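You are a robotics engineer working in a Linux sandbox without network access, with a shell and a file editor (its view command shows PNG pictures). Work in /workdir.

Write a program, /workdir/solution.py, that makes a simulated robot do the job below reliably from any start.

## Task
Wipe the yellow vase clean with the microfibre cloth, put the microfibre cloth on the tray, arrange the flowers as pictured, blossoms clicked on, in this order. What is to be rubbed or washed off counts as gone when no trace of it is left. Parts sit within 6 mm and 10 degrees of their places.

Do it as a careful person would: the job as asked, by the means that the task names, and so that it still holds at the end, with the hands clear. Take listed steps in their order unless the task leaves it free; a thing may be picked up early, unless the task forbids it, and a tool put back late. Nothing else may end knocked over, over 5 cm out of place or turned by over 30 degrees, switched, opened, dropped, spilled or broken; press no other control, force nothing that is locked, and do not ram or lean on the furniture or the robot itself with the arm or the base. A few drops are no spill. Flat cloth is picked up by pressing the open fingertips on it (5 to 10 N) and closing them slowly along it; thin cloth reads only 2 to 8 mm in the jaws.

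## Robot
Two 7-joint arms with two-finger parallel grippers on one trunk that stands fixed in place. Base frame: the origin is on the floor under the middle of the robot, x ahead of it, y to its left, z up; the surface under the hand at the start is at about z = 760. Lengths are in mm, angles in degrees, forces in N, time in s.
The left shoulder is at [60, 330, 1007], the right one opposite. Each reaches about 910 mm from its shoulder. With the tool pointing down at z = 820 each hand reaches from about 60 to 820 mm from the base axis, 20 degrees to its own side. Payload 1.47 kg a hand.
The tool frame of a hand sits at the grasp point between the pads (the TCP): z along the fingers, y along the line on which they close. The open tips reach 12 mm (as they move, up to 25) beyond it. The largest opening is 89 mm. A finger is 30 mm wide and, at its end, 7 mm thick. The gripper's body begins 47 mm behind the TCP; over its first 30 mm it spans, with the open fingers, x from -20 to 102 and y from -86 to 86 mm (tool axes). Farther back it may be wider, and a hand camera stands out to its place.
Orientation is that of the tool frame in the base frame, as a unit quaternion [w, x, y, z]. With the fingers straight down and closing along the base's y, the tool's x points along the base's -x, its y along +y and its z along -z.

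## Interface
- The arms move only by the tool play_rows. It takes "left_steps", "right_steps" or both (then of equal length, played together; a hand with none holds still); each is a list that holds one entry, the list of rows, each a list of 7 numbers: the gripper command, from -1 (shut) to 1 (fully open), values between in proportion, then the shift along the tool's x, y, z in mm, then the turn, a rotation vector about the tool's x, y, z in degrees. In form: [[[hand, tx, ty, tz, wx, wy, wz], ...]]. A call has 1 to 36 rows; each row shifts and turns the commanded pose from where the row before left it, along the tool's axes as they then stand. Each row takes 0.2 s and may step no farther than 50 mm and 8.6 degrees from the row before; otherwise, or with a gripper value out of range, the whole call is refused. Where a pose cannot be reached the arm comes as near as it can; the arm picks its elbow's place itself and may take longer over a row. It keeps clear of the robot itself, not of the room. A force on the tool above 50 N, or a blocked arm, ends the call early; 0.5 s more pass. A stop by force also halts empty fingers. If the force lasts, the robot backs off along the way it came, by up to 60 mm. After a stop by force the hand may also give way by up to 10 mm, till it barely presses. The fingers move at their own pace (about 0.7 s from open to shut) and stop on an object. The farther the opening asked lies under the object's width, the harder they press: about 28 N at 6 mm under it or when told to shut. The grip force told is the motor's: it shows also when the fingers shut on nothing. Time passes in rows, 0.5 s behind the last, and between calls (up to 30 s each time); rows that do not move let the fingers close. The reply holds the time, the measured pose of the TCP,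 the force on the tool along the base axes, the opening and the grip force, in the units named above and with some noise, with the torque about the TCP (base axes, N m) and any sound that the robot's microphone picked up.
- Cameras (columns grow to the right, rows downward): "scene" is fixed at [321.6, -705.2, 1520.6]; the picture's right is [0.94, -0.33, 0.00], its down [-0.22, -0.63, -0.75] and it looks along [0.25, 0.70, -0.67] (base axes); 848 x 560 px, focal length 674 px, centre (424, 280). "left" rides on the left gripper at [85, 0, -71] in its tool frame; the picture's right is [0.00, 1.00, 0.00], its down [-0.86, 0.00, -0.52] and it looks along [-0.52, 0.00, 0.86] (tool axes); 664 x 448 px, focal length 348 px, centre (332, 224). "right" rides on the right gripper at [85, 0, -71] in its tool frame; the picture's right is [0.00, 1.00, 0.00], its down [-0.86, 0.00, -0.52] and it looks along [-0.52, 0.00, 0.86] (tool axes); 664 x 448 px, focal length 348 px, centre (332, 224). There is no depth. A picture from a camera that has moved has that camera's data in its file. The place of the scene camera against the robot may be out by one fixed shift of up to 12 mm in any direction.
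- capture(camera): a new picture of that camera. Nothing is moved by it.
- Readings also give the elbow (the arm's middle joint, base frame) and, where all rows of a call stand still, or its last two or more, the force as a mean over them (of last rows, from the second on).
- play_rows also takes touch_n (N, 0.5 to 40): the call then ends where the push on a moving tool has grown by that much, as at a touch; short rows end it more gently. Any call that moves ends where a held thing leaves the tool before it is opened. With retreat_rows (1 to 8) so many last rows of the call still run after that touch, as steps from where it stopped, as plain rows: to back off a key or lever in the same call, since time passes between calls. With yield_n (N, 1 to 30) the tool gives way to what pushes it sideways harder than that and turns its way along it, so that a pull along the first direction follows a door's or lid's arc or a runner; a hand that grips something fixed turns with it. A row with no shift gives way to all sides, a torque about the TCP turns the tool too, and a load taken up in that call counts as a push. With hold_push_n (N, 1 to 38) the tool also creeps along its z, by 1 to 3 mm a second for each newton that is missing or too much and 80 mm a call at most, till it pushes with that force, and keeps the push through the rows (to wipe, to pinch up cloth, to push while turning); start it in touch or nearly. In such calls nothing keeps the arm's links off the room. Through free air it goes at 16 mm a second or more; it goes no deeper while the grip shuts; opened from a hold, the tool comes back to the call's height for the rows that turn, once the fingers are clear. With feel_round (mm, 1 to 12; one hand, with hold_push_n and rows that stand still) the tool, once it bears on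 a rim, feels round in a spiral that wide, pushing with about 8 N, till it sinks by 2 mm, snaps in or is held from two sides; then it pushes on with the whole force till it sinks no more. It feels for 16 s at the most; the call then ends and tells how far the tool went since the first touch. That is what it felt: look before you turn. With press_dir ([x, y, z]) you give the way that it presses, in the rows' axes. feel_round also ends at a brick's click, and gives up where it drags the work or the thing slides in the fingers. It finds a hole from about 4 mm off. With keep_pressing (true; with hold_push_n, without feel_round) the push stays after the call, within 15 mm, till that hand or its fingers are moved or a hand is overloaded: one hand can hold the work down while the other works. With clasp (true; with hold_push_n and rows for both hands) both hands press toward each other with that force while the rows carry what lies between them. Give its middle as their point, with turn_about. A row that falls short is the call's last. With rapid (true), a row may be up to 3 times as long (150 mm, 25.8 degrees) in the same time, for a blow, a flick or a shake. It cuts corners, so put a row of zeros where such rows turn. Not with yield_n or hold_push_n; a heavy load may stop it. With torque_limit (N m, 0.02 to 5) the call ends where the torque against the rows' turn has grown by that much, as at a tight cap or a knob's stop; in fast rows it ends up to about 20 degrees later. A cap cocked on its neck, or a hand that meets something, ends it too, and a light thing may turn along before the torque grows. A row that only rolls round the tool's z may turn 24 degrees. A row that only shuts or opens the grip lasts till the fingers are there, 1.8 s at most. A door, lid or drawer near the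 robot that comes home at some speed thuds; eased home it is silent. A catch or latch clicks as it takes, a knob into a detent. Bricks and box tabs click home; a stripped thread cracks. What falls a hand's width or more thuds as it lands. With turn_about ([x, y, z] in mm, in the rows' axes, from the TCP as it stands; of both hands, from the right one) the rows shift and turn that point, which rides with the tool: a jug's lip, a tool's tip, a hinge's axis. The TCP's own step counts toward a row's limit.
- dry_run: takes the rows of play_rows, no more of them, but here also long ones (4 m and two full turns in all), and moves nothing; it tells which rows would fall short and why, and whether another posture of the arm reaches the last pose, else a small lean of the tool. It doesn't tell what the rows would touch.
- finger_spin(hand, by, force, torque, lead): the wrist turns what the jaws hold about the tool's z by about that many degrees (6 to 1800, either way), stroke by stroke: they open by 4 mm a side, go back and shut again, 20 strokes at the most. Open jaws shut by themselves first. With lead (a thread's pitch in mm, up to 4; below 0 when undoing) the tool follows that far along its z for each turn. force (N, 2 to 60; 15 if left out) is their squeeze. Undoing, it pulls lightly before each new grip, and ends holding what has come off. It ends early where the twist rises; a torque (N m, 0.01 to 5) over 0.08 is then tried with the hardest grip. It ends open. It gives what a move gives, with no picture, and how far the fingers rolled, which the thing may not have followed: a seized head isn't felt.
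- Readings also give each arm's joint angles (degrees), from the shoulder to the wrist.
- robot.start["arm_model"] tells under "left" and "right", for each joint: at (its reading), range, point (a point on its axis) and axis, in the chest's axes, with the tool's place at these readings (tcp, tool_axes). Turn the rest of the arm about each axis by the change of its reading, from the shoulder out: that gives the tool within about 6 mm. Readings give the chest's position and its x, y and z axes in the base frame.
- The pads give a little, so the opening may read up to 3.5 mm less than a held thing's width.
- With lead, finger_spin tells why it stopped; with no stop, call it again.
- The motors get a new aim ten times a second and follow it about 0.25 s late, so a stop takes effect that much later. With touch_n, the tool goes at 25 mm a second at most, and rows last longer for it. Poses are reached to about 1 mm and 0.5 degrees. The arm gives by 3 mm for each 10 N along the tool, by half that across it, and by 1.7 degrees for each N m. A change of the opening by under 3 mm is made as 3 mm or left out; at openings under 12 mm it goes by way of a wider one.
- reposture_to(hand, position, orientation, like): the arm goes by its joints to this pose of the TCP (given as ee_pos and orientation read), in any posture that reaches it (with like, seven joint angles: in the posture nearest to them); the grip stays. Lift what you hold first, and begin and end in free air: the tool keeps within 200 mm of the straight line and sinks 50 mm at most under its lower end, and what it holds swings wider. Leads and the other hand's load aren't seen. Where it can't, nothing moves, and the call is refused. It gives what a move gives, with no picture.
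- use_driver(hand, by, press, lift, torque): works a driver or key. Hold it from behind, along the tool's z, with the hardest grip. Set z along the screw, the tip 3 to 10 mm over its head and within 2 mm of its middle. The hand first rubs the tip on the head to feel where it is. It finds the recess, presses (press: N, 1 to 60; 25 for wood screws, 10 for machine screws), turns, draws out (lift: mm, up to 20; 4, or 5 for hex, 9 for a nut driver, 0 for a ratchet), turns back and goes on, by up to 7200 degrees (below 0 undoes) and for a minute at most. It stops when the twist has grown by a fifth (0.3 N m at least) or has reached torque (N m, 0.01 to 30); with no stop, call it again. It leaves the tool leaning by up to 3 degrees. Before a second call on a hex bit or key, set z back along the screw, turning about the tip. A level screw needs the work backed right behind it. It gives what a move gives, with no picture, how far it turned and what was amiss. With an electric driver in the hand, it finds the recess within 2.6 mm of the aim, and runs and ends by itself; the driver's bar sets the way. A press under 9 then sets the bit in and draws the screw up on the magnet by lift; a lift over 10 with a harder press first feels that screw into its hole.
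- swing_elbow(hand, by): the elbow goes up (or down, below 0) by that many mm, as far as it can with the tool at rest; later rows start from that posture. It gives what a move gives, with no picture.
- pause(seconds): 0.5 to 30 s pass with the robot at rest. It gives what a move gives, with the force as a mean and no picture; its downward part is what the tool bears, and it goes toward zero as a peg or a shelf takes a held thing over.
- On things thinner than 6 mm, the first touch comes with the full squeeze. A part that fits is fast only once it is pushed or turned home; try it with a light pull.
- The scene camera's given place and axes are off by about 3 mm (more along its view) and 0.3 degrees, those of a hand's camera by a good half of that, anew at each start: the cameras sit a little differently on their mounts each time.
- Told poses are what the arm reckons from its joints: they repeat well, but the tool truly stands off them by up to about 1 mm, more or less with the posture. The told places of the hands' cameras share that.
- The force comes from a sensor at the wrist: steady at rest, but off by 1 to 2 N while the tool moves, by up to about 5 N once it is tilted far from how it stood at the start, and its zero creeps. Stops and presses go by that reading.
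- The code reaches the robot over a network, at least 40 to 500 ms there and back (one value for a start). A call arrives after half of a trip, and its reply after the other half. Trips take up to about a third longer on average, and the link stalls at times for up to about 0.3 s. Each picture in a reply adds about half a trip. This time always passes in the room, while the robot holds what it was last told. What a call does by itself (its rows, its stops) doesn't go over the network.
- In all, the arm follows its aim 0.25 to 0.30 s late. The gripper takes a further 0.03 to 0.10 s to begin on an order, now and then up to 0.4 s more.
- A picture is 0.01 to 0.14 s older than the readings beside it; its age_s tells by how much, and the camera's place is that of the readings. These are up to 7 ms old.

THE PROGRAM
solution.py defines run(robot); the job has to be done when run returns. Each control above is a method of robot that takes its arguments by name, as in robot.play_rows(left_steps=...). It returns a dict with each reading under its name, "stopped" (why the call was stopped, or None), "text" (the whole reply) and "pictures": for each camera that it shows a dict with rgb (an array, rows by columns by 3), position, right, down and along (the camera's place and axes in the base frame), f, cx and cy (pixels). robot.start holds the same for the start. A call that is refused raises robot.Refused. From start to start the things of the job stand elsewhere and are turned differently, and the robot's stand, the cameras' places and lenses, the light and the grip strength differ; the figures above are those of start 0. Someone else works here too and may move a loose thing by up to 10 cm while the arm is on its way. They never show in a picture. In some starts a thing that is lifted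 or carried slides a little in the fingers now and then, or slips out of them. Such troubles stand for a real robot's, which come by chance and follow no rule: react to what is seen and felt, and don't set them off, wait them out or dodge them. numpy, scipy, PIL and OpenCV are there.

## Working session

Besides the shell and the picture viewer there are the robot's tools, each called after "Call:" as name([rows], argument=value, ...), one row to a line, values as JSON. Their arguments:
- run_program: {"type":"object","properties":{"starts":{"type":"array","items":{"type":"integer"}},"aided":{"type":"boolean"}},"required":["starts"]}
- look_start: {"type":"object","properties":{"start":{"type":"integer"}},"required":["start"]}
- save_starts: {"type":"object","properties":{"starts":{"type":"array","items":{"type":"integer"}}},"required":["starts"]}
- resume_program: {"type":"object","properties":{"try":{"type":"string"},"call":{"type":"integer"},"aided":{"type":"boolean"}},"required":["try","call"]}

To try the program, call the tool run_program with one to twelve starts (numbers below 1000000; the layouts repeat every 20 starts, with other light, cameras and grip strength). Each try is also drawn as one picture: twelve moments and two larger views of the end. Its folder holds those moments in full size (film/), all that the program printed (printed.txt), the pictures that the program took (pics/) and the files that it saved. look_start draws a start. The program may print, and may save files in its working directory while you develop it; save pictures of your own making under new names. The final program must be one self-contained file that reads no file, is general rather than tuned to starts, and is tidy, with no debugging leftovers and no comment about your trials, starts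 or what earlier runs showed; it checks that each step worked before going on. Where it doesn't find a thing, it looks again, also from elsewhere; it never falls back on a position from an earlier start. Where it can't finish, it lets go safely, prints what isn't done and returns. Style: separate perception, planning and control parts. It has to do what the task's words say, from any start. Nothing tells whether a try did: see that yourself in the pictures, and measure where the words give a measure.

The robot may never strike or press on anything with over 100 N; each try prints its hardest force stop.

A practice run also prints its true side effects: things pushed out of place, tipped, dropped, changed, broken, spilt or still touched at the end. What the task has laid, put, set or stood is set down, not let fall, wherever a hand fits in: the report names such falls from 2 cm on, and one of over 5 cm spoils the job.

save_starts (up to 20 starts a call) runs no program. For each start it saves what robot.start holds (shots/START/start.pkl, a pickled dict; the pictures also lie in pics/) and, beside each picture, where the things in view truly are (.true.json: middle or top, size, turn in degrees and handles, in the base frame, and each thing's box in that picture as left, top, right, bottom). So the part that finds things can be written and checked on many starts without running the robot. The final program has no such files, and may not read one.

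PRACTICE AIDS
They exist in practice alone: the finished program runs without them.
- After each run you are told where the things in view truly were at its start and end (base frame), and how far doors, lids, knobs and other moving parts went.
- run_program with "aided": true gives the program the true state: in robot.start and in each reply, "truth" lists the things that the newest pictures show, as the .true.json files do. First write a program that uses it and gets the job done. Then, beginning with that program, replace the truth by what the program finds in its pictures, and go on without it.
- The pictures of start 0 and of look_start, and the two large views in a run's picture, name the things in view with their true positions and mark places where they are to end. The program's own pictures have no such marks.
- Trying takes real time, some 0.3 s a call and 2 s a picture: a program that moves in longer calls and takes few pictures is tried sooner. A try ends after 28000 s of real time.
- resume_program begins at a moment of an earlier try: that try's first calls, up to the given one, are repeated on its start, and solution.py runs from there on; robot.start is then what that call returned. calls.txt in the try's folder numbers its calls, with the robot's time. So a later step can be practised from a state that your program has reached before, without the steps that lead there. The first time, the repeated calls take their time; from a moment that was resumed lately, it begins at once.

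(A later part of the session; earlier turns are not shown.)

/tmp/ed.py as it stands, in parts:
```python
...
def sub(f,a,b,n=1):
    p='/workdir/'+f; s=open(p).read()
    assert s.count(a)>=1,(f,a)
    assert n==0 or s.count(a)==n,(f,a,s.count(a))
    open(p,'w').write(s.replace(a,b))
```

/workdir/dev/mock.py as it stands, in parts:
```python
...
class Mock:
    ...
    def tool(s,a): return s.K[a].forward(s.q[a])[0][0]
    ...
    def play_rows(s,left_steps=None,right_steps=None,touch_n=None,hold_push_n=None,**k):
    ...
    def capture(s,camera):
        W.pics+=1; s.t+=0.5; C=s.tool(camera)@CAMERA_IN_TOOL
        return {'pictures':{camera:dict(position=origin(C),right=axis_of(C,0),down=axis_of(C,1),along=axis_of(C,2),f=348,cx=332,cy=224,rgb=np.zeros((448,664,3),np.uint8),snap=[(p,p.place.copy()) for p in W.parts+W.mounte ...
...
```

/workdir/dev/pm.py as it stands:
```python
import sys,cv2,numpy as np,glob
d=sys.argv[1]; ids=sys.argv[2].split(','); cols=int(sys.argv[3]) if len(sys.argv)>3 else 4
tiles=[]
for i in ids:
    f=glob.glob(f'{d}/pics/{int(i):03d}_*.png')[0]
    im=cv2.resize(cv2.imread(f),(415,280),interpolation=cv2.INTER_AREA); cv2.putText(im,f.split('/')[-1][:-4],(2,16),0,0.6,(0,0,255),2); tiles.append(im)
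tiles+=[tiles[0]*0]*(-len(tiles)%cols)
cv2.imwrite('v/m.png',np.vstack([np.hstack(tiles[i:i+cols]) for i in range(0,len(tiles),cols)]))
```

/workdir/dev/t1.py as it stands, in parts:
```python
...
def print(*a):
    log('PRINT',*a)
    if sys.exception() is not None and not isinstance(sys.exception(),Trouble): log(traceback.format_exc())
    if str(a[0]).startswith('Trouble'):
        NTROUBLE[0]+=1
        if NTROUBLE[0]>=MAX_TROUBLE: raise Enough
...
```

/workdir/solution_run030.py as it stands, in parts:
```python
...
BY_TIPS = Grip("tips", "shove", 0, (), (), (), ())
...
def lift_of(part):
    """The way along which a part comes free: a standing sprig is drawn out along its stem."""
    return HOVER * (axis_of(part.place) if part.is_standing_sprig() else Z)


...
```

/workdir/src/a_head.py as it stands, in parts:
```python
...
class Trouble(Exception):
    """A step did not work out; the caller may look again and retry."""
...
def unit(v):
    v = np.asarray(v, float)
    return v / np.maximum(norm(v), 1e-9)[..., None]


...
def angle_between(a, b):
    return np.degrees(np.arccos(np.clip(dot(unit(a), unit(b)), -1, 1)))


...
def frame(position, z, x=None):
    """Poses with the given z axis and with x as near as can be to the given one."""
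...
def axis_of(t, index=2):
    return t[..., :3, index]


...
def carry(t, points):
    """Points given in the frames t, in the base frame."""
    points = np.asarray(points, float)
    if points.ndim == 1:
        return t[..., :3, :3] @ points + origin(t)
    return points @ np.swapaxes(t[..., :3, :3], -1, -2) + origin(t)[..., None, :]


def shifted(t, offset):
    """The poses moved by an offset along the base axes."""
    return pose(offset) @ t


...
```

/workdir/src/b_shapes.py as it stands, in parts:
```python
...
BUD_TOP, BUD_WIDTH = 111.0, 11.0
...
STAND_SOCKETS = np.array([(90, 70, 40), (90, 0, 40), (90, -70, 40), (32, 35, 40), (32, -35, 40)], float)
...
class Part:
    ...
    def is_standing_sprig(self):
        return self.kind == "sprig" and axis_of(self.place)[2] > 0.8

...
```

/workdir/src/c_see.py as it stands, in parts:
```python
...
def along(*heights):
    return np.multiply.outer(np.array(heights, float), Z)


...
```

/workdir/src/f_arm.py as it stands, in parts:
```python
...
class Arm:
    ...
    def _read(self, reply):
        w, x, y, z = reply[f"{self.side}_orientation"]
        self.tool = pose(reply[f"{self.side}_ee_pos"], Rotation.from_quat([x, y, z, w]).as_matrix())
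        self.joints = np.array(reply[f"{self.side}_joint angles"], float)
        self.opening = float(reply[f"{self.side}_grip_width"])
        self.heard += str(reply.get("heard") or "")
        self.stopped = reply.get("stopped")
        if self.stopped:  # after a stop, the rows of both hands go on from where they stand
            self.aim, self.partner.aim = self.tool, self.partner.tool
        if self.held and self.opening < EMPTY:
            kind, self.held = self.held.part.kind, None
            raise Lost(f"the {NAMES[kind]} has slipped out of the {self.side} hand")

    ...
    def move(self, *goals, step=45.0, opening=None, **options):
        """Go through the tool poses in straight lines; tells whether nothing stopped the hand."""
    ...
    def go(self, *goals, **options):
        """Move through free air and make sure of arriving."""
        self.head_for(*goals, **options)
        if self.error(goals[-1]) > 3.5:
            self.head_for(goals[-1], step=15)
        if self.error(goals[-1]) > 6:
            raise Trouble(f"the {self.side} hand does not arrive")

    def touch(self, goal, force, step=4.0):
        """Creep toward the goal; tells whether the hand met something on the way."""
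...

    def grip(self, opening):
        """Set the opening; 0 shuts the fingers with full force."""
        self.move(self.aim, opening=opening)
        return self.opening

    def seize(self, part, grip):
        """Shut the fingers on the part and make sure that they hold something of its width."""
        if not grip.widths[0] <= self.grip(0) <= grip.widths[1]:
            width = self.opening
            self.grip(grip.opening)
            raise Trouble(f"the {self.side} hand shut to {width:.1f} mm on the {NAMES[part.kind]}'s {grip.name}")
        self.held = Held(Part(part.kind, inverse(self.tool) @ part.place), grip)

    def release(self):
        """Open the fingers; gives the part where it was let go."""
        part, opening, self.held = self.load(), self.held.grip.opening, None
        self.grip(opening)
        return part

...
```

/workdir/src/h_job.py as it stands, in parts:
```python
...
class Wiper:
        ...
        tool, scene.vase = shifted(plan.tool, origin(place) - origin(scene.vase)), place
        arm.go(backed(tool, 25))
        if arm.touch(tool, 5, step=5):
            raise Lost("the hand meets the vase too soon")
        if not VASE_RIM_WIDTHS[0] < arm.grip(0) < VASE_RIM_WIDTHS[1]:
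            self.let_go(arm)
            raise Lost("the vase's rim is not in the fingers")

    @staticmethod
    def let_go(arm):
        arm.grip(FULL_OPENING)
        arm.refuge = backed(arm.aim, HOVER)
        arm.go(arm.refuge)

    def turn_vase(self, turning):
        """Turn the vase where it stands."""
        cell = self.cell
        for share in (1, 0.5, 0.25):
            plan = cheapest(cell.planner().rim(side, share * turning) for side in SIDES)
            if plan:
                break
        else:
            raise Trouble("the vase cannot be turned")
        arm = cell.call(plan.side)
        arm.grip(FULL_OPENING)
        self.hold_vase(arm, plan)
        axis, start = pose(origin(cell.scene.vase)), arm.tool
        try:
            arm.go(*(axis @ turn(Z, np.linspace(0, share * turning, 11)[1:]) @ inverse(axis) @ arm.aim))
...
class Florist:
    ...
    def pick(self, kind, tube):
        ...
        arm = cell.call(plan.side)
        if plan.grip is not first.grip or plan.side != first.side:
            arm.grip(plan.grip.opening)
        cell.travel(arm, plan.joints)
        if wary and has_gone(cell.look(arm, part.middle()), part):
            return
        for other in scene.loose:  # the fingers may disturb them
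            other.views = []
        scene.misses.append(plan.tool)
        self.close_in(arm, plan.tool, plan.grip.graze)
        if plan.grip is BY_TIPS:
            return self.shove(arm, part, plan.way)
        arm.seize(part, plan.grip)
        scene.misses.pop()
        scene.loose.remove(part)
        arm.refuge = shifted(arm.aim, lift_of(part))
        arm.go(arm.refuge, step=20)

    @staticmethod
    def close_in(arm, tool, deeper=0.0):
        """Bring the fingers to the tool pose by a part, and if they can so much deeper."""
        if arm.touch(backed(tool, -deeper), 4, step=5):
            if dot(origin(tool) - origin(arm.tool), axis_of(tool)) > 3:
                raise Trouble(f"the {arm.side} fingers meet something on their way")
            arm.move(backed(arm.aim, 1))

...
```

View /workdir/v/m.png

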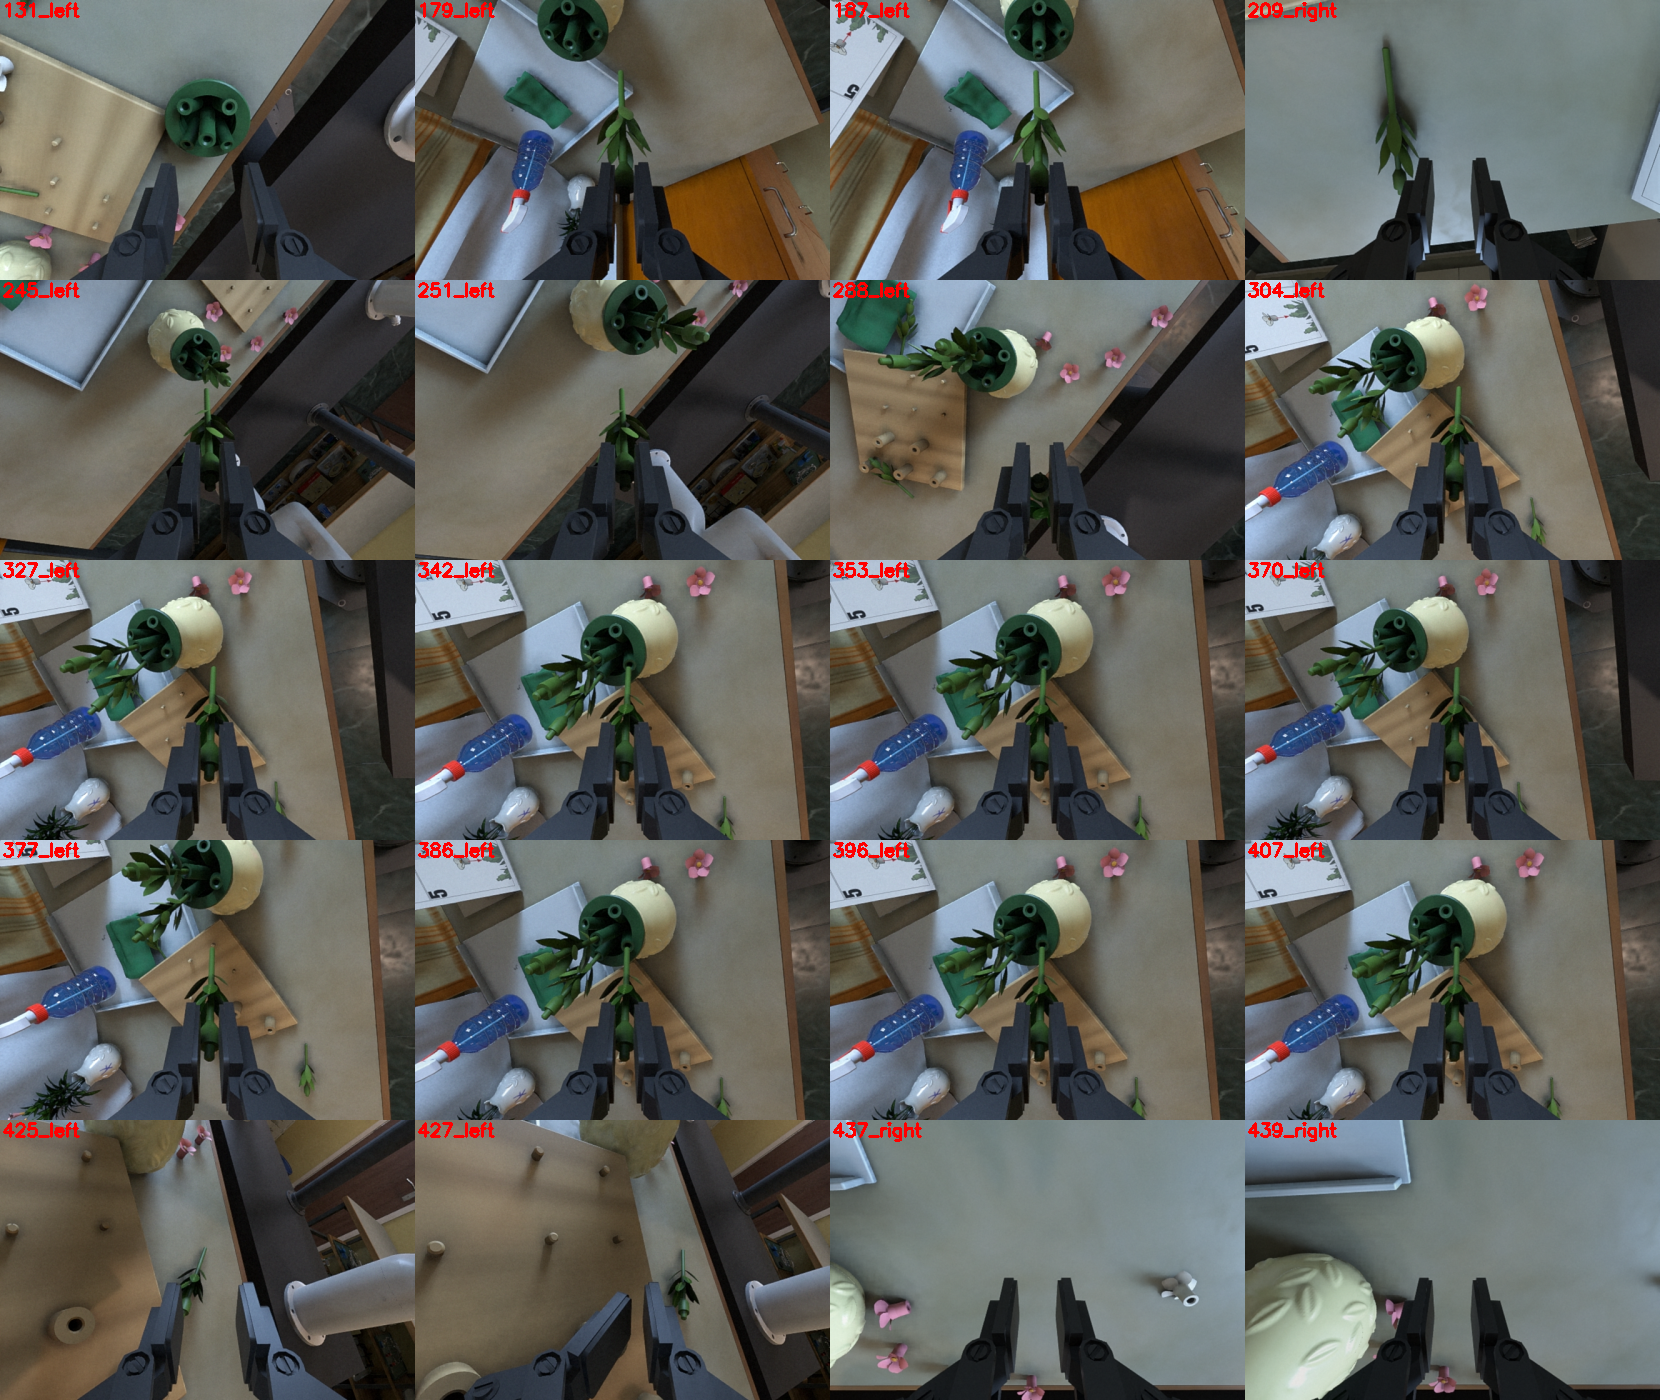

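```bash
cd /workdir; python dev/pm.py runs/031_start3016 255,262,264,266,268,273,275,277,279,288,290,292,294,296,304,306; grep -n "" runs/031_start3016/calls.txt | sed -n 250,300p | cut -d: -f2 | tr '\n' ';'; grep -n "def lift_of" -A12 src/*.py; grep -n "def is_standing_sprig" -A6 src/*.py; sed -n 1,128p src/b_shapes.py | grep -n "STAND\|SOCKET"
```

```text
250 392.9 s reposture_to;251 394.1 s reposture_to;252 395.2 s reposture_to;253 396.3 s play_rows;254 396.4 s capture;255 398.0 s play_rows;256 398.0 s capture;257 399.6 s play_rows;258 399.6 s capture;259 401.2 s play_rows;260 401.3 s capture;261 402.4 s play_rows;262 402.5 s capture;263 406.5 s reposture_to;264 407.6 s play_rows;265 408.4 s play_rows;266 409.7 s play_rows;267 412.5 s reposture_to;268 413.6 s play_rows;269 413.6 s capture;270 415.2 s play_rows;271 415.3 s capture;272 416.8 s play_rows;273 416.9 s capture;274 418.4 s play_rows;275 418.5 s capture;276 419.6 s play_rows;277 419.7 s capture;278 421.8 s play_rows;279 421.9 s capture;280 422.9 s play_rows;281 425.3 s play_rows;282 426.1 s play_rows;283 427.0 s play_rows;284 427.1 s capture;285 428.0 s play_rows;286 430.4 s play_rows;287 431.2 s play_rows;288 432.5 s play_rows;289 433.6 s reposture_to;290 434.7 s play_rows;291 434.8 s capture;292 436.3 s play_rows;293 436.4 s capture;294 438.7 s play_rows;295 438.8 s capture;296 441.2 s play_rows;297 441.2 s capture;298 442.4 s play_rows;299 442.4 s capture;300 444.3 s play_rows;src/e_scene.py:604:def lift_of(part):
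src/e_scene.py-605-    """The way along which a part comes free: a standing sprig is drawn out along its stem."""
src/e_scene.py-606-    return HOVER * (axis_of(part.place) if part.is_standing_sprig() else Z)
src/e_scene.py-607-
src/e_scene.py-608-
src/b_shapes.py:71:    def is_standing_sprig(self):
src/b_shapes.py-72-        return self.kind == "sprig" and axis_of(self.place)[2] > 0.8
src/b_shapes.py-73-
src/b_shapes.py-74-    def rods(self):
src/b_shapes.py-75-        return [(carry(self.place, a), carry(self.place, b), radius) for a, b, radius in PART_RODS[self.kind]]
src/b_shapes.py-76-
src/b_shapes.py-77-    def balls(self):
32:STAND_SIZE = np.array([240.0, 220.0, 12.0])
33:STAND_SOCKETS = np.array([(90, 70, 40), (90, 0, 40), (90, -70, 40), (32, 35, 40), (32, -35, 40)], float)
34:STAND_PEGS = np.array([(-32, 71, 22), (-32, 19, 22), (-32, -34, 22), (-88, 71, 22), (-88, 19, 22)], float)
```

View /workdir/v/m.png

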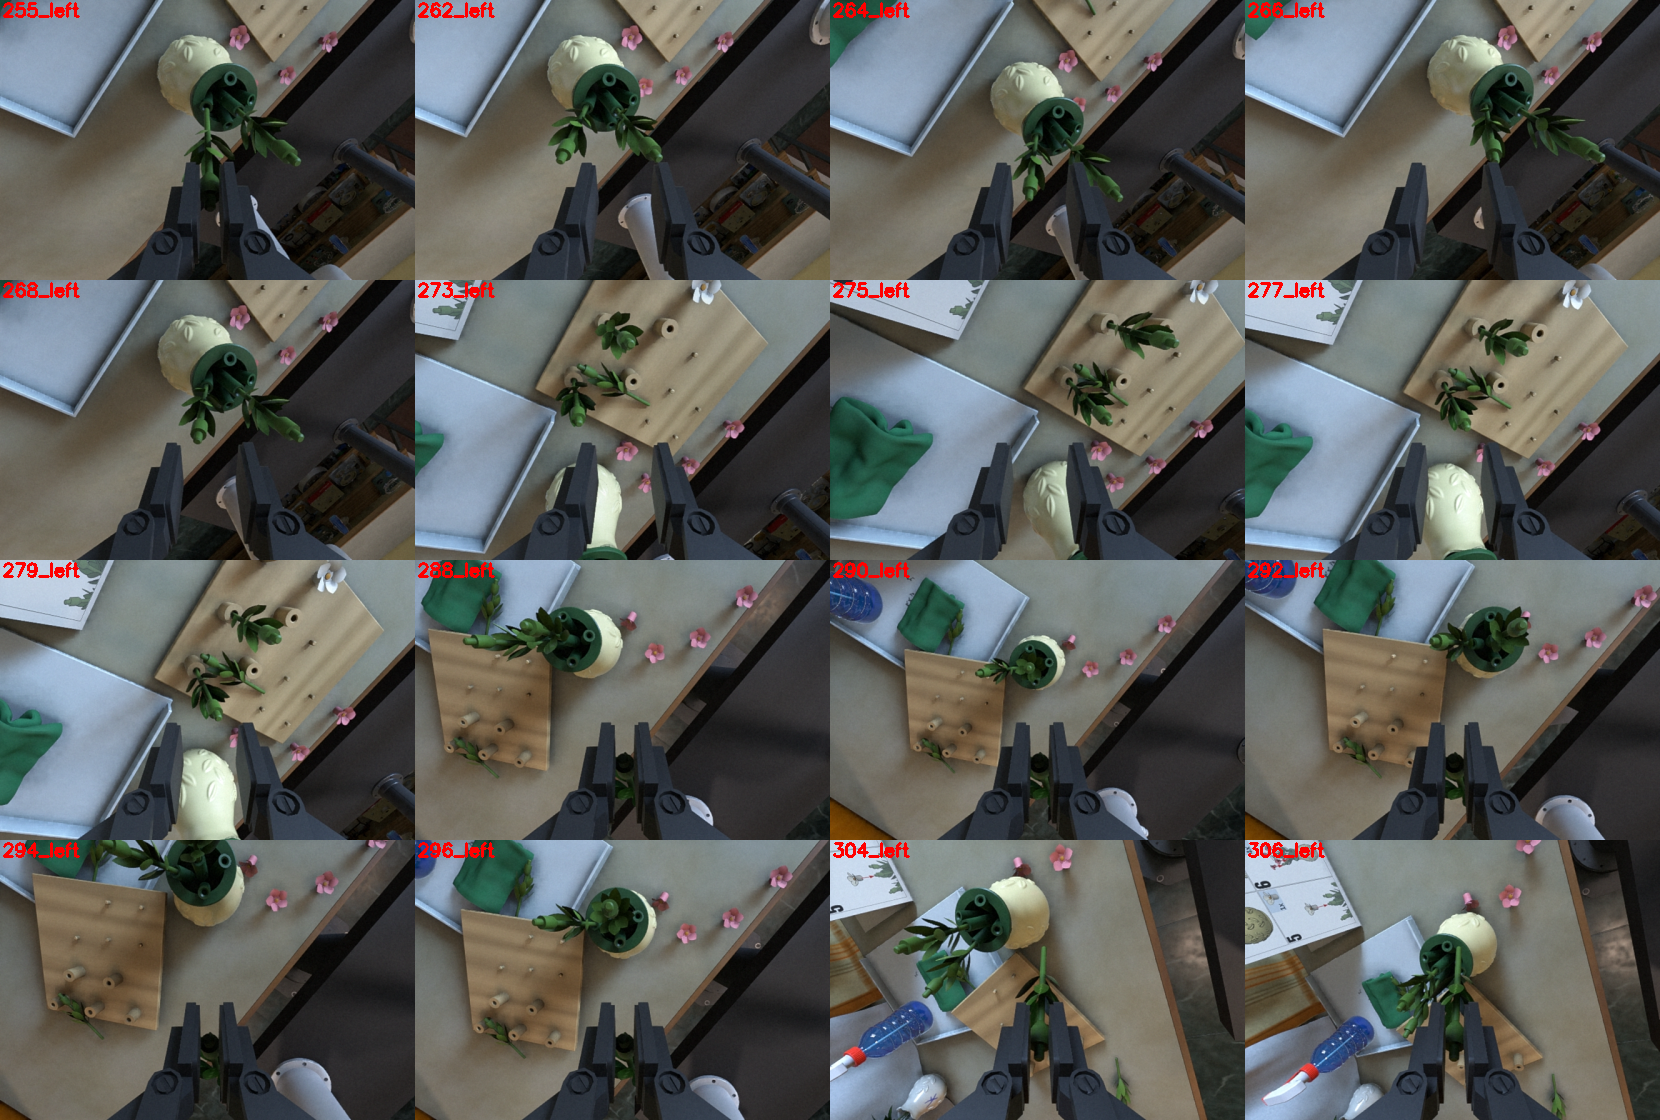

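```bash
cd /workdir; sed -n 222,256p runs/031_start3016/calls.txt | tr '\n' ';'; echo; for i in 273 275 277 279 288; do cat runs/031_start3016/pics/${i}_left.json; echo; done; grep -n "def find_standing" -A22 src/c_see.py; grep -n "def settle" -A22 src/c_see.py; grep -n "SPRIG\|BUD_TOP" src/b_shapes.py
```

```text
222 360.8 s play_rows;223 360.9 s capture;224 361.8 s play_rows;225 365.4 s play_rows;226 366.4 s play_rows;227 367.3 s play_rows;228 368.1 s play_rows;229 368.2 s capture;230 369.4 s play_rows;231 369.5 s capture;232 370.6 s play_rows;233 370.7 s capture;234 371.6 s play_rows;235 371.7 s capture;236 374.0 s play_rows;237 376.1 s reposture_to;238 377.2 s reposture_to;239 378.5 s play_rows;240 378.6 s capture;241 380.1 s play_rows;242 380.2 s capture;243 381.4 s play_rows;244 381.5 s capture;245 383.8 s reposture_to;246 383.9 s capture;247 388.1 s play_rows;248 389.3 s play_rows;249 390.9 s play_rows;250 392.9 s reposture_to;251 394.1 s reposture_to;252 395.2 s reposture_to;253 396.3 s play_rows;254 396.4 s capture;255 398.0 s play_rows;256 398.0 s capture;
{"position": [574.6, -83.3, 1043.5], "right": [-0.7952, -0.5631, 0.225], "down": [-0.4214, 0.7799, 0.4628], "along": [-0.436, 0.2732, -0.8574], "f": 347.9, "cx": 332.0, "cy": 224.0, "age_s": 0.025}
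{"position": [646.2, -32.8, 1023.9], "right": [-0.7951, -0.563, 0.2255], "down": [-0.4211, 0.7801, 0.4626], "along": [-0.4364, 0.2728, -0.8574], "f": 347.9, "cx": 332.0, "cy": 224.0, "age_s": 0.025}
{"position": [613.7, -62.0, 1034.5], "right": [-0.7953, -0.563, 0.2246], "down": [-0.4214, 0.78, 0.4628], "along": [-0.4357, 0.2734, -0.8576], "f": 347.9, "cx": 332.0, "cy": 224.0, "age_s": 0.04}
{"position": [612.1, -68.1, 1027.0], "right": [-0.7951, -0.5631, 0.2249], "down": [-0.4214, 0.7799, 0.463], "along": [-0.4362, 0.2733, -0.8574], "f": 347.9, "cx": 332.0, "cy": 224.0, "age_s": 0.052}
{"position": [352.9, 106.3, 1173.9], "right": [-0.8083, -0.5859, -0.0579], "down": [-0.585, 0.7882, 0.1911], "along": [-0.0663, 0.1884, -0.9799], "f": 347.9, "cx": 332.0, "cy": 224.0, "age_s": 0.032}
651:def find_standing(views, place, ground):
652-    """A sprig that stands on the ground about so; from above, its leaves hide all but its bud."""
653-    sight = carry(place, BUD_TOP * Z) - views[-1].position
654-    start = shifted(place, sight * (ground.height(origin(place)) - origin(place)[2]) / sight[2])
655-    return Part("sprig", *track(views, BUD_LOOK, start, (3, 3, 0, 1.5, 1.5, 0), BUD_TOP))
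656-
657-
658-def find_planted(views, look, seat, least):
659-    """The pose of a sprig that stands in its seat, where it may lean; or None if it agrees less than asked."""
660-    place, score = track(views, look, seat, (0, 0, 1.5, 2.2, 2.2, 0), SPRIG_SINKS / 2)
661-    in_seat = angle_between(axis_of(place), axis_of(seat)) < 7.5 and norm(origin(place) - origin(seat)) < 6
662-    return place if score > least and in_seat else None
663-
664-
665-def find_swayed(views, sprig):
666-    """The pose of a planted sprig, shifted as its top has swayed."""
667-    place, score = track(views, BUD_LOOK, sprig, (1.5, 1.5, 0, 0, 0, 0), BUD_TOP)
668-    return place if score > max(CLEAR, match(views, BUD_LOOK, sprig) + 0.03) else sprig
669-
670-
671-def find_crowned(views, colour, seat):
672-    """The pose of a sprig in its seat, by the blossom on it and turned as that is; or None."""
673-    look, crown = replace(BLOSSOM_LOOKS[colour], reach=120), pose(BUD_TOP * Z)
482:    def settle(self, part):
483-        """Lift the part's pose out of the surface that it lies on."""
484-        points = carry(part.place, np.vstack(PART_LOOKS[part.kind].pieces))
485-        part.place = shifted(part.place, np.clip((self.height(points, -5) - points[:, 2]).max(), 0, 5) * Z)
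486-        return part
487-
488-    def open_spots(self, step, around, radius, margin):
489-        """Points on the surfaces where a loose thing may lie; near an edge on both levels."""
490-        points = spots(step, around, radius)
491-        by_leaflet = carry(inverse(self.leaflet), points)
492-        points = points[(self.inside(points) > margin) & (points[:, 0] < FARTHEST)
493-                        & ((by_leaflet[:, 0] < LEAFLET_FACE[0, 0] - margin)
494-                           | (np.abs(by_leaflet[:, 1]) > LEAFLET_FACE[1, 1] + margin))]
495-        levels = [points * (1, 1, 0) + np.outer(self.height(points, edge), Z) for edge in (-20, 20)]
496-        return np.unique(np.vstack(levels), axis=0)
497-
498-
499-def holder_finder(views, look, points):
500-    """A search for the holder, upright or leaning, with its underside near one of the points."""
501-    places = pose(coloured(views, "green", points + 25 * Z, 0.0) - 25 * Z)
502-    rough = replace(look, cues=[])
503-    leans = np.vstack([[np.eye(4)], turn(heading(np.arange(0, 360, 45)), 12)])
504-    variants = (pose(25 * Z) @ leans[:, None] @ turn(Z, np.arange(0, 90, 10)) @ pose(-25 * Z)).reshape(-1, 4, 4)
20:SPRIG_LENGTH = 118.0
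21:SPRIG_SINKS = 30.0
22:BUD_TOP, BUD_WIDTH = 111.0, 11.0
```

```bash
cd /workdir; cat > solution.py <<'E'
import numpy as np
from scipy.spatial.transform import Rotation
np.set_printoptions(suppress=True,precision=2)
def run(robot):
    def show(t,r):
        w,x,y,z=r['left_orientation']; R=Rotation.from_quat([x,y,z,w]).as_matrix()
        print(t,r['left_ee_pos'],'F',r['left_wrist_force'],'M',r['left_moment'],'w',r['left_grip_width'],'z',R[:,2],'y',R[:,1],r.get('stopped'))
    show('start',robot.start)
    still=[[-1,0,0,0,0,0,0]]
    r=robot.play_rows(left_steps=[still*2]); show('still',r); print(r['text'][:900])
    c=robot.capture(camera='left')
    for t in c.get('truth',[]):
        if t['name'] in('sprig','flower stand'): print({k:v for k,v in t.items() if k in('name','centre','tilt','turn','yaw')})
    for d in (6,6,12,12,24):
        r=robot.play_rows(left_steps=[[[-1,0,0,-d/2,0,0,0]]*2]); show('up%d'%d,r)
        r=robot.play_rows(left_steps=[still*2]); show('still',r)
    c=robot.capture(camera='left')
    for t in c.get('truth',[]):
        if t['name'] in('sprig','flower stand'): print({k:v for k,v in t.items() if k in('name','centre','tilt','turn','yaw')})
E
```

```text
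(no output)
```

Call:
resume_program(try="031_start3016", call=248, aided=true)

```text
start 3016: the program ran to its end; ended at 401 s after 13 calls; force stops 0; side effects: posy sprig0 is still touched; picture: runs/032_start3016/film.png
truly, at the start (base frame, mm): microfibre cloth middle [660.0, 216.0, 775.0], its own corners [[600.0, 276.0, 768.0], [598.0, 266.0, 774.0], [590.0, 264.0, 780.0], [606.0, 277.0, 785.0]], 27% lying open; yellow vase middle [433.0, 135.0, 832.0], turned -83.0 degrees; tray top [697.0, 184.0, 765.0], turned -87.0 degrees; stem holder middle [290.0, -218.0, 788.0], turned 73.0 degrees; sprig middle [528.0, -19.0, 831.0], turned -90.0 degrees; sprig middle [528.0, -89.0, 831.0], turned -90.0 degrees; sprig middle [595.0, -89.0, 773.0], turned -142.0 degrees; sprig middle [477.0, -36.0, 785.0], turned 89.0 degrees; sprig middle [447.0, -289.0, 773.0], turned 26.0 degrees; white blossom middle [461.0, -179.0, 783.0], turned 77.0 degrees; pink blossom middle [406.0, 39.0, 771.0], turned -73.0 degrees; pink blossom middle [286.0, 15.0, 771.0], turned -65.0 degrees; pink blossom middle [331.0, 78.0, 771.0], turned -105.0 degrees; pink blossom middle [268.0, -76.0, 771.0], turned 3.0 degrees; flower stand middle [440.0, -90.0, 780.0], turned -90.0 degrees; oleander posy leaflet middle [744.0, -199.0, 893.0], turned -90.0 degrees
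truly, at the end (base frame, mm): microfibre cloth middle [676.0, 184.0, 783.0], its own corners [[683.0, 244.0, 768.0], [664.0, 236.0, 768.0], [657.0, 238.0, 768.0], [639.0, 251.0, 791.0]], 20% lying open; yellow vase middle [429.0, 128.0, 832.0], turned -92.0 degrees; stem holder middle [428.0, 126.0, 910.0], turned 136.0 degrees; sprig middle [532.0, -10.0, 888.0], turned -91.0 degrees; sprig middle [520.0, -90.0, 831.0], turned -89.0 degrees; sprig middle [470.0, -38.0, 785.0], turned 90.0 degrees; white blossom middle [456.0, -181.0, 783.0], turned 78.0 degrees; pink blossom middle [406.0, 39.0, 771.0], turned -73.0 degrees; pink blossom middle [286.0, 15.0, 771.0], turned -65.0 degrees; pink blossom middle [331.0, 78.0, 771.0], turned -105.0 degrees; pink blossom middle [268.0, -76.0, 771.0], turned 3.0 degrees; flower stand middle [433.0, -93.0, 780.0], turned -89.0 degrees; oleander posy leaflet middle [744.0, -199.0, 893.0], turned -90.0 degrees; tray middle [697.0, 184.0, 772.0], turned -87.0 degrees; spray head middle [807.0, 251.0, 890.0], turned -175.0 degrees; spray bottle middle [809.0, 252.0, 853.0], turned -175.0 degrees
truly, parts that move: nozzle turns from 0 (shut) to 90 (open) degrees: 0 at the start, 0 to 0 on the way, 0 at the end
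, 0.03, -0.01]
right_grip_width: 21.9
right_gripper_force: 0.0
right_joint angles: [-65.1, -36.4, -0.7, 118.7, -0.4, 97.8, 0.7]
right_elbow: [3.9, -210.9, 1274.1]
left joints allow a turn about the tool's z of: [180.0, -220.0]
chest position: [-0.0, 0.1, 1007.0]
chest axes: [[1.0, 0.0, 0.0], [0.0, 1.0, 0.0], [0.0, 0.0, 1.0]]
{'name': 'sprig', 'centre': [528.0, -19.0, 831.0], 'yaw': -90.0, 'tilt': 5}
{'name': 'sprig', 'centre': [524.0, -90.0, 831.0], 'yaw': -90.0, 'tilt': 3}
{'name': 'sprig', 'centre': [429.0, 125.0, 967.0], 'yaw': -145.0, 'tilt': 3}
{'name': 'sprig', 'centre': [474.0, -38.0, 785.0], 'yaw': 89.0, 'tilt': 79}
{'name': 'sprig', 'centre': [455.0, 153.0, 943.0], 'yaw': -28.0, 'tilt': 23}
{'name': 'flower stand', 'centre': [437.0, -92.0, 780.0], 'yaw': -90.0, 'tilt': 0}
up6 [542.3, -20.9, 902.9] F [0.1, 1.0, -0.7] M [0.01, -0.06, 0.0] w 11.7 z [-0.15 -0.17 -0.97] y [-0.79 -0.57  0.22] None
still [542.5, -20.9, 903.0] F [0.1, 1.1, -0.5] M [0.0, -0.05, 0.0] w 11.7 z [-0.15 -0.17 -0.97] y [-0.79 -0.57  0.22] None
up6 [543.1, -19.7, 908.3] F [0.6, 0.9, -0.6] M [-0.05, -0.07, 0.0] w 11.7 z [-0.15 -0.17 -0.97] y [-0.79 -0.57  0.22] None
still [543.1, -19.7, 908.4] F [0.9, 0.8, -0.3] M [-0.06, -0.07, 0.01] w 11.7 z [-0.15 -0.17 -0.97] y [-0.79 -0.57  0.22] None
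up12 [545.3, -18.4, 920.2] F [0.1, 0.7, 0.1] M [-0.04, -0.05, 0.01] w 11.1 z [-0.15 -0.17 -0.97] y [-0.79 -0.56  0.22] None
still [545.2, -18.4, 919.9] F [0.1, 0.6, -0.1] M [-0.05, -0.06, 0.01] w 11.1 z [-0.15 -0.17 -0.97] y [-0.79 -0.56  0.22] None
up12 [547.2, -15.5, 932.2] F [0.0, 0.6, -0.2] M [-0.09, 0.0, 0.02] w 11.1 z [-0.15 -0.17 -0.97] y [-0.79 -0.56  0.23] None
still [547.0, -15.7, 931.9] F [0.0, 0.4, -0.2] M [-0.06, -0.01, 0.02] w 11.1 z [-0.15 -0.17 -0.97] y [-0.79 -0.56  0.23] None
up24 [550.9, -12.0, 955.4] F [0.1, 0.5, -0.3] M [-0.07, 0.01, 0.02] w 11.1 z [-0.15 -0.17 -0.97] y [-0.79 -0.56  0.22] None
still [550.2, -11.8, 955.3] F [0.1, 0.4, -0.3] M [-0.07, 0.02, 0.02] w 11.1 z [-0.15 -0.17 -0.97] y [-0.79 -0.56  0.23] None
{'name': 'sprig', 'centre': [532.0, -10.0, 888.0], 'yaw': -91.0, 'tilt': 10}
{'name': 'sprig', 'centre': [520.0, -90.0, 831.0], 'yaw': -89.0, 'tilt': 3}
{'name': 'sprig', 'centre': [429.0, 125.0, 967.0], 'yaw': -145.0, 'tilt': 3}
{'name': 'sprig', 'centre': [470.0, -38.0, 785.0], 'yaw': 90.0, 'tilt': 79}
{'name': 'sprig', 'centre': [455.0, 153.0, 943.0], 'yaw': -28.0, 'tilt': 23}
{'name': 'flower stand', 'centre': [433.0, -93.0, 780.0], 'yaw': -89.0, 'tilt': 0}
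```

```bash
cd /workdir; head -3 runs/032_start3016/printed.txt | cut -c1-250; cat > solution.py <<'E'
import numpy as np
from scipy.spatial.transform import Rotation
np.set_printoptions(suppress=True,precision=2)
def run(robot):
    def show(t,r):
        print(t,r['left_ee_pos'],'F',r['left_wrist_force'],'M',r['left_moment'],'w',r['left_grip_width'],r.get('stopped'))
    show('start',robot.start)
    still=[[-1,0,0,0,0,0,0]]
    r=robot.play_rows(left_steps=[[[-1,0,0,-20,0,0,0]]*3]); show('up',r)
    r=robot.play_rows(left_steps=[still*2]); show('still',r)
    c=robot.capture(camera='left')
    for t in c.get('truth',[]):
        if t['name'] in('flower stand',): print({k:v for k,v in t.items() if k in('name','centre','tilt','turn','yaw')})
E
```

```text
start [541.7, -21.7, 897.5] F [1.4, 1.1, 1.4] M [0.03, -0.16, 0.01] w 12.0 z [-0.15 -0.17 -0.97] y [-0.8  -0.56  0.22] None
still [541.6, -21.8, 897.4] F [1.3, 1.1, 1.5] M [0.05, -0.16, 0.01] w 12.0 z [-0.15 -0.17 -0.97] y [-0.8  -0.56  0.22] None
time_s: 390.4
```

Call:
resume_program(try="031_start3016", call=248, aided=true)

```text
start 3016: the program ran to its end; ended at 392 s after 3 calls; force stops 0; side effects: posy sprig0 is still touched; picture: runs/033_start3016/film.png
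truly, at the start (base frame, mm): microfibre cloth middle [660.0, 216.0, 775.0], its own corners [[600.0, 276.0, 768.0], [598.0, 266.0, 774.0], [590.0, 264.0, 780.0], [606.0, 277.0, 785.0]], 27% lying open; yellow vase middle [433.0, 135.0, 832.0], turned -83.0 degrees; tray top [697.0, 184.0, 765.0], turned -87.0 degrees; stem holder middle [290.0, -218.0, 788.0], turned 73.0 degrees; sprig middle [528.0, -19.0, 831.0], turned -90.0 degrees; sprig middle [528.0, -89.0, 831.0], turned -90.0 degrees; sprig middle [595.0, -89.0, 773.0], turned -142.0 degrees; sprig middle [477.0, -36.0, 785.0], turned 89.0 degrees; sprig middle [447.0, -289.0, 773.0], turned 26.0 degrees; white blossom middle [461.0, -179.0, 783.0], turned 77.0 degrees; pink blossom middle [406.0, 39.0, 771.0], turned -73.0 degrees; pink blossom middle [286.0, 15.0, 771.0], turned -65.0 degrees; pink blossom middle [331.0, 78.0, 771.0], turned -105.0 degrees; pink blossom middle [268.0, -76.0, 771.0], turned 3.0 degrees; flower stand middle [440.0, -90.0, 780.0], turned -90.0 degrees; oleander posy leaflet middle [744.0, -199.0, 893.0], turned -90.0 degrees
truly, at the end (base frame, mm): microfibre cloth middle [676.0, 184.0, 783.0], its own corners [[683.0, 244.0, 768.0], [664.0, 236.0, 768.0], [657.0, 238.0, 768.0], [639.0, 251.0, 791.0]], 20% lying open; yellow vase middle [429.0, 128.0, 832.0], turned -92.0 degrees; stem holder middle [428.0, 126.0, 910.0], turned 136.0 degrees; sprig middle [542.0, -3.0, 887.0], turned -91.0 degrees; sprig middle [537.0, -77.0, 874.0], turned -88.0 degrees; sprig middle [495.0, -16.0, 828.0], turned 90.0 degrees; white blossom middle [483.0, -158.0, 808.0], turned 78.0 degrees; pink blossom middle [286.0, 15.0, 771.0], turned -65.0 degrees; pink blossom middle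 [331.0, 78.0, 771.0], turned -105.0 degrees; pink blossom middle [268.0, -76.0, 771.0], turned 3.0 degrees; flower stand middle [460.0, -70.0, 811.0], turned -88.0 degrees; oleander posy leaflet middle [744.0, -199.0, 893.0], turned -90.0 degrees; tray middle [697.0, 184.0, 772.0], turned -87.0 degrees; spray head middle [807.0, 251.0, 890.0], turned -175.0 degrees; spray bottle middle [809.0, 252.0, 853.0], turned -175.0 degrees; trigger middle [849.0, 255.0, 956.0], turned to -0.0 degrees (shut 0.0, open 22.0)
truly, parts that move: trigger turns from 0 (shut) to 22 (open) degrees: -0 at the start, -0 to -0 on the way, -0 at the end
start [541.7, -21.7, 897.5] F [1.4, 1.1, 1.4] M [0.03, -0.16, 0.01] w 12.0 None
up [551.1, -11.7, 954.8] F [0.1, 0.3, -3.5] M [0.08, -0.21, 0.0] w 12.9 None
still [551.4, -11.8, 955.2] F [0.0, 0.7, -3.5] M [0.05, -0.22, 0.0] w 12.9 None
{'name': 'flower stand', 'centre': [460.0, -70.0, 811.0], 'yaw': -88.0, 'tilt': 11}
```

```bash
cd /workdir; cp solution_run030.py solution.py
```

```text
(no output)
```

```bash
cd /workdir; python - <<'E'
exec(open('/tmp/ed.py').read())
sub('src/b_shapes.py','STAND_PEGS = ','SOCKET_DEPTH = 28.0\nSTAND_PEGS = ')
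sub('src/c_see.py','''        """Lift the part's pose out of the surface that it lies on."""
''','''        """Lift the part's pose out of the surface that it lies on; a sprig over a socket has its stem in that."""
        if part.is_standing_sprig():
            top = carry(part.place, BUD_TOP * Z)
            stem = min(top - carry(self.stand, STAND_SOCKETS - SOCKET_DEPTH / 2 * Z), key=norm)
            if angle_between(stem, Z) < 13:
                part.place = frame(top - BUD_TOP * unit(stem), stem, axis_of(part.place, 0))
''')
sub('src/f_arm.py','''        self.heard += str(''','''        self.force = np.array(reply[f"{self.side}_wrist_force"], float)
        self.heard += str(''')
sub('src/f_arm.py','''    def grip(self, opening):''','''    def weigh(self):
        """The downward force on the resting tool."""
        self.move(self.aim, self.aim)
        return -self.force[2]

    def grip(self, opening):''')
sub('src/h_job.py','''        scene.misses.append(plan.tool)
        self.close_in(arm, plan.tool, plan.grip.graze)
        if plan.grip is BY_TIPS:
            return self.shove(arm, part, plan.way)
        arm.seize(part, plan.grip)
        scene.misses.pop()
        scene.loose.remove(part)
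        arm.refuge = shifted(arm.aim, lift_of(part))
        arm.go(arm.refuge, step=20)
''','''        scene.misses.append(plan.tool)
        tare = arm.weigh() if part.is_standing_sprig() else None
        self.close_in(arm, plan.tool, plan.grip.graze)
        if plan.grip is BY_TIPS:
            return self.shove(arm, part, plan.way)
        arm.seize(part, plan.grip)
        lifted = shifted(arm.aim, lift_of(part))
        if tare is not None:
            self.draw_out(arm, axis_of(part.place), tare)
        scene.misses.pop()
        scene.loose.remove(part)
        arm.refuge = lifted
        arm.go(lifted, step=20)
''')
sub('src/h_job.py','''    @staticmethod
    def shove(arm, part, way):''','''    @staticmethod
    def draw_out(arm, way, tare):
        """Draw the held sprig out of its socket bit by bit; leave it there if the stand's weight comes along."""
        start = arm.aim
        for height in (6, 12, 20, SOCKET_DEPTH + 6):
            arm.go(shifted(start, height * way), step=4)
            if arm.weigh() - tare > 1.5:
                arm.touch(start, 6)
                arm.release()
                raise Trouble("the sprig jams in its socket")

    @staticmethod
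    def shove(arm, part, way):''')
E
python dev/lint.py; OUT=/tmp/sol.py dev/build.sh; ls shots | tr '\n' ' '; grep -n "wrist_force\|def \|class " dev/mock.py | head -40; sed -n 1,40p src/c_see.py; grep -n "^def frame" -A12 src/a_head.py
```

```text
2782 /tmp/sol.py
0 1 10 11 12 13 14 15 16 17 18 19 2 3 4 5 6 7 8 9 10:class W: pass
21:def say(*a): print('%6.1f'%R.t,*[np.round(x,1) if isinstance(x,(np.ndarray,float)) else x for x in a],flush=True)
22:class Mock:
23:    class Refused(Exception): pass
24:    def __init__(s,n):
30:    def tool(s,a): return s.K[a].forward(s.q[a])[0][0]
31:    def rep(s,stopped=None):
35:            o.update({a+'_ee_pos':origin(T).round(1).tolist(),a+'_orientation':[w,x,y,z],a+'_joint angles':s.q[a].tolist(),a+'_wrist_force':[0,0,0],a+'_grip_width':s.w[a]})
38:    def follow(s,a):
43:    def monitor(s,a,what):
55:    def contact(s,a):
71:    def fingers(s,a,want):
95:    def play_rows(s,left_steps=None,right_steps=None,touch_n=None,hold_push_n=None,**k):
109:    def reposture_to(s,hand,position,orientation,like):
117:    def pause(s,seconds): s.t+=seconds; return s.rep()
118:    def capture(s,camera):
123:def init(s,p,pieces): _init(s,p,pieces); s.base=pose(); s.snap=p['snap']
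124:def within(s,place): v=_within(s,place); v.base=place; return v
126:def kind_of(look):
132:def fit_(views,look,place,spread,pivot=0.0,*a,**k):
142:def find_parts_(views,kind,points,count):
145:def find_mark_(views,vase,least,within=None):
154:        def mk(f,n):
155:            def g(*a,**k):
162:def path_(s,a,b,m,sh=None):
170:class Halt(BaseException): pass
172:    def mk(f,n):
173:        def g(s,*a):
# =============================================================================
# Perception: pictures, colours and the fitting of shapes
# =============================================================================
def ramp(values, low, high):
    return np.clip((values - low) / (high - low), 0, 1)


def above_neighbours(values, size):
    """The values less the median of so many pixels around."""
    values = values - np.median(values[::8, ::8])
    steps = np.clip(128 + 70 * values, 0, 255).astype(np.uint8)
    return values - (cv2.medianBlur(steps, size) - 127.5) / 70


def colour_map(name, logs):
    """How much each pixel looks like the named colour; a step of 1 is a clear edge.

    Lamps and daylight change the warmth of a surface, but hardly its tint.
    """
    red, blue, light = logs[..., 0] - logs[..., 1], logs[..., 2] - logs[..., 1], logs.mean(2)
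    tint, warmth = 0.85 * red + 0.5 * blue, 0.5 * red - 0.85 * blue
    green = ramp(tint, -0.14, -0.5)
    plain = ramp(np.abs(tint + 0.05), 0.3, 0.15) * ramp(light, 3.7, 4.2)

    def above_usual(values):
        usual = np.median(values[::4, ::4][plain[::4, ::4] > 0.5 * plain.max()])
        return plain * np.maximum(values - usual + 0.7, 0)

    makers = {
        "green": lambda: green,
        "holder": lambda: green * ramp(warmth, 0.3, 0.15),
        "cloth": lambda: green * ramp(red, -0.45, -0.6) * ramp(warmth, 0.12, 0.02),
        "pink": lambda: ramp(np.minimum(tint, red + 0.7 * blue), 0.06, 0.28),
        "blue": lambda: ramp(blue, 0.2, 0.5),
        "stain": lambda: ramp(above_neighbours(tint + 0.5 * blue, 25), 0.02, 0.2),
        "odd": lambda: ramp(np.abs(above_neighbours(light, 61)), 0.08, 0.3) * ramp(np.abs(tint + 0.05), 0.25, 0.15),
        "gold": lambda: ramp(warmth, 0.25, 0.7) * ramp(red, 0.0, 0.15),
        "warm": lambda: warmth,
        "light": lambda: 1.5 * light,
        "top": lambda: ramp(light - np.percentile(light[::4, ::4], 65), -0.75, -0.35),
79:def frame(position, z, x=None):
80-    """Poses with the given z axis and with x as near as can be to the given one."""
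81-    z = unit(z)
82-    if x is None:
83-        x = np.where(np.abs(z[..., 2:]) > 0.8, X, Z)
84-    y = unit(np.cross(z, x))
85-    return pose(position, np.stack(np.broadcast_arrays(np.cross(y, z), y, z), -1))
86-
87-
88-def origin(t):
89-    return t[..., :3, 3]
90-
91-
```

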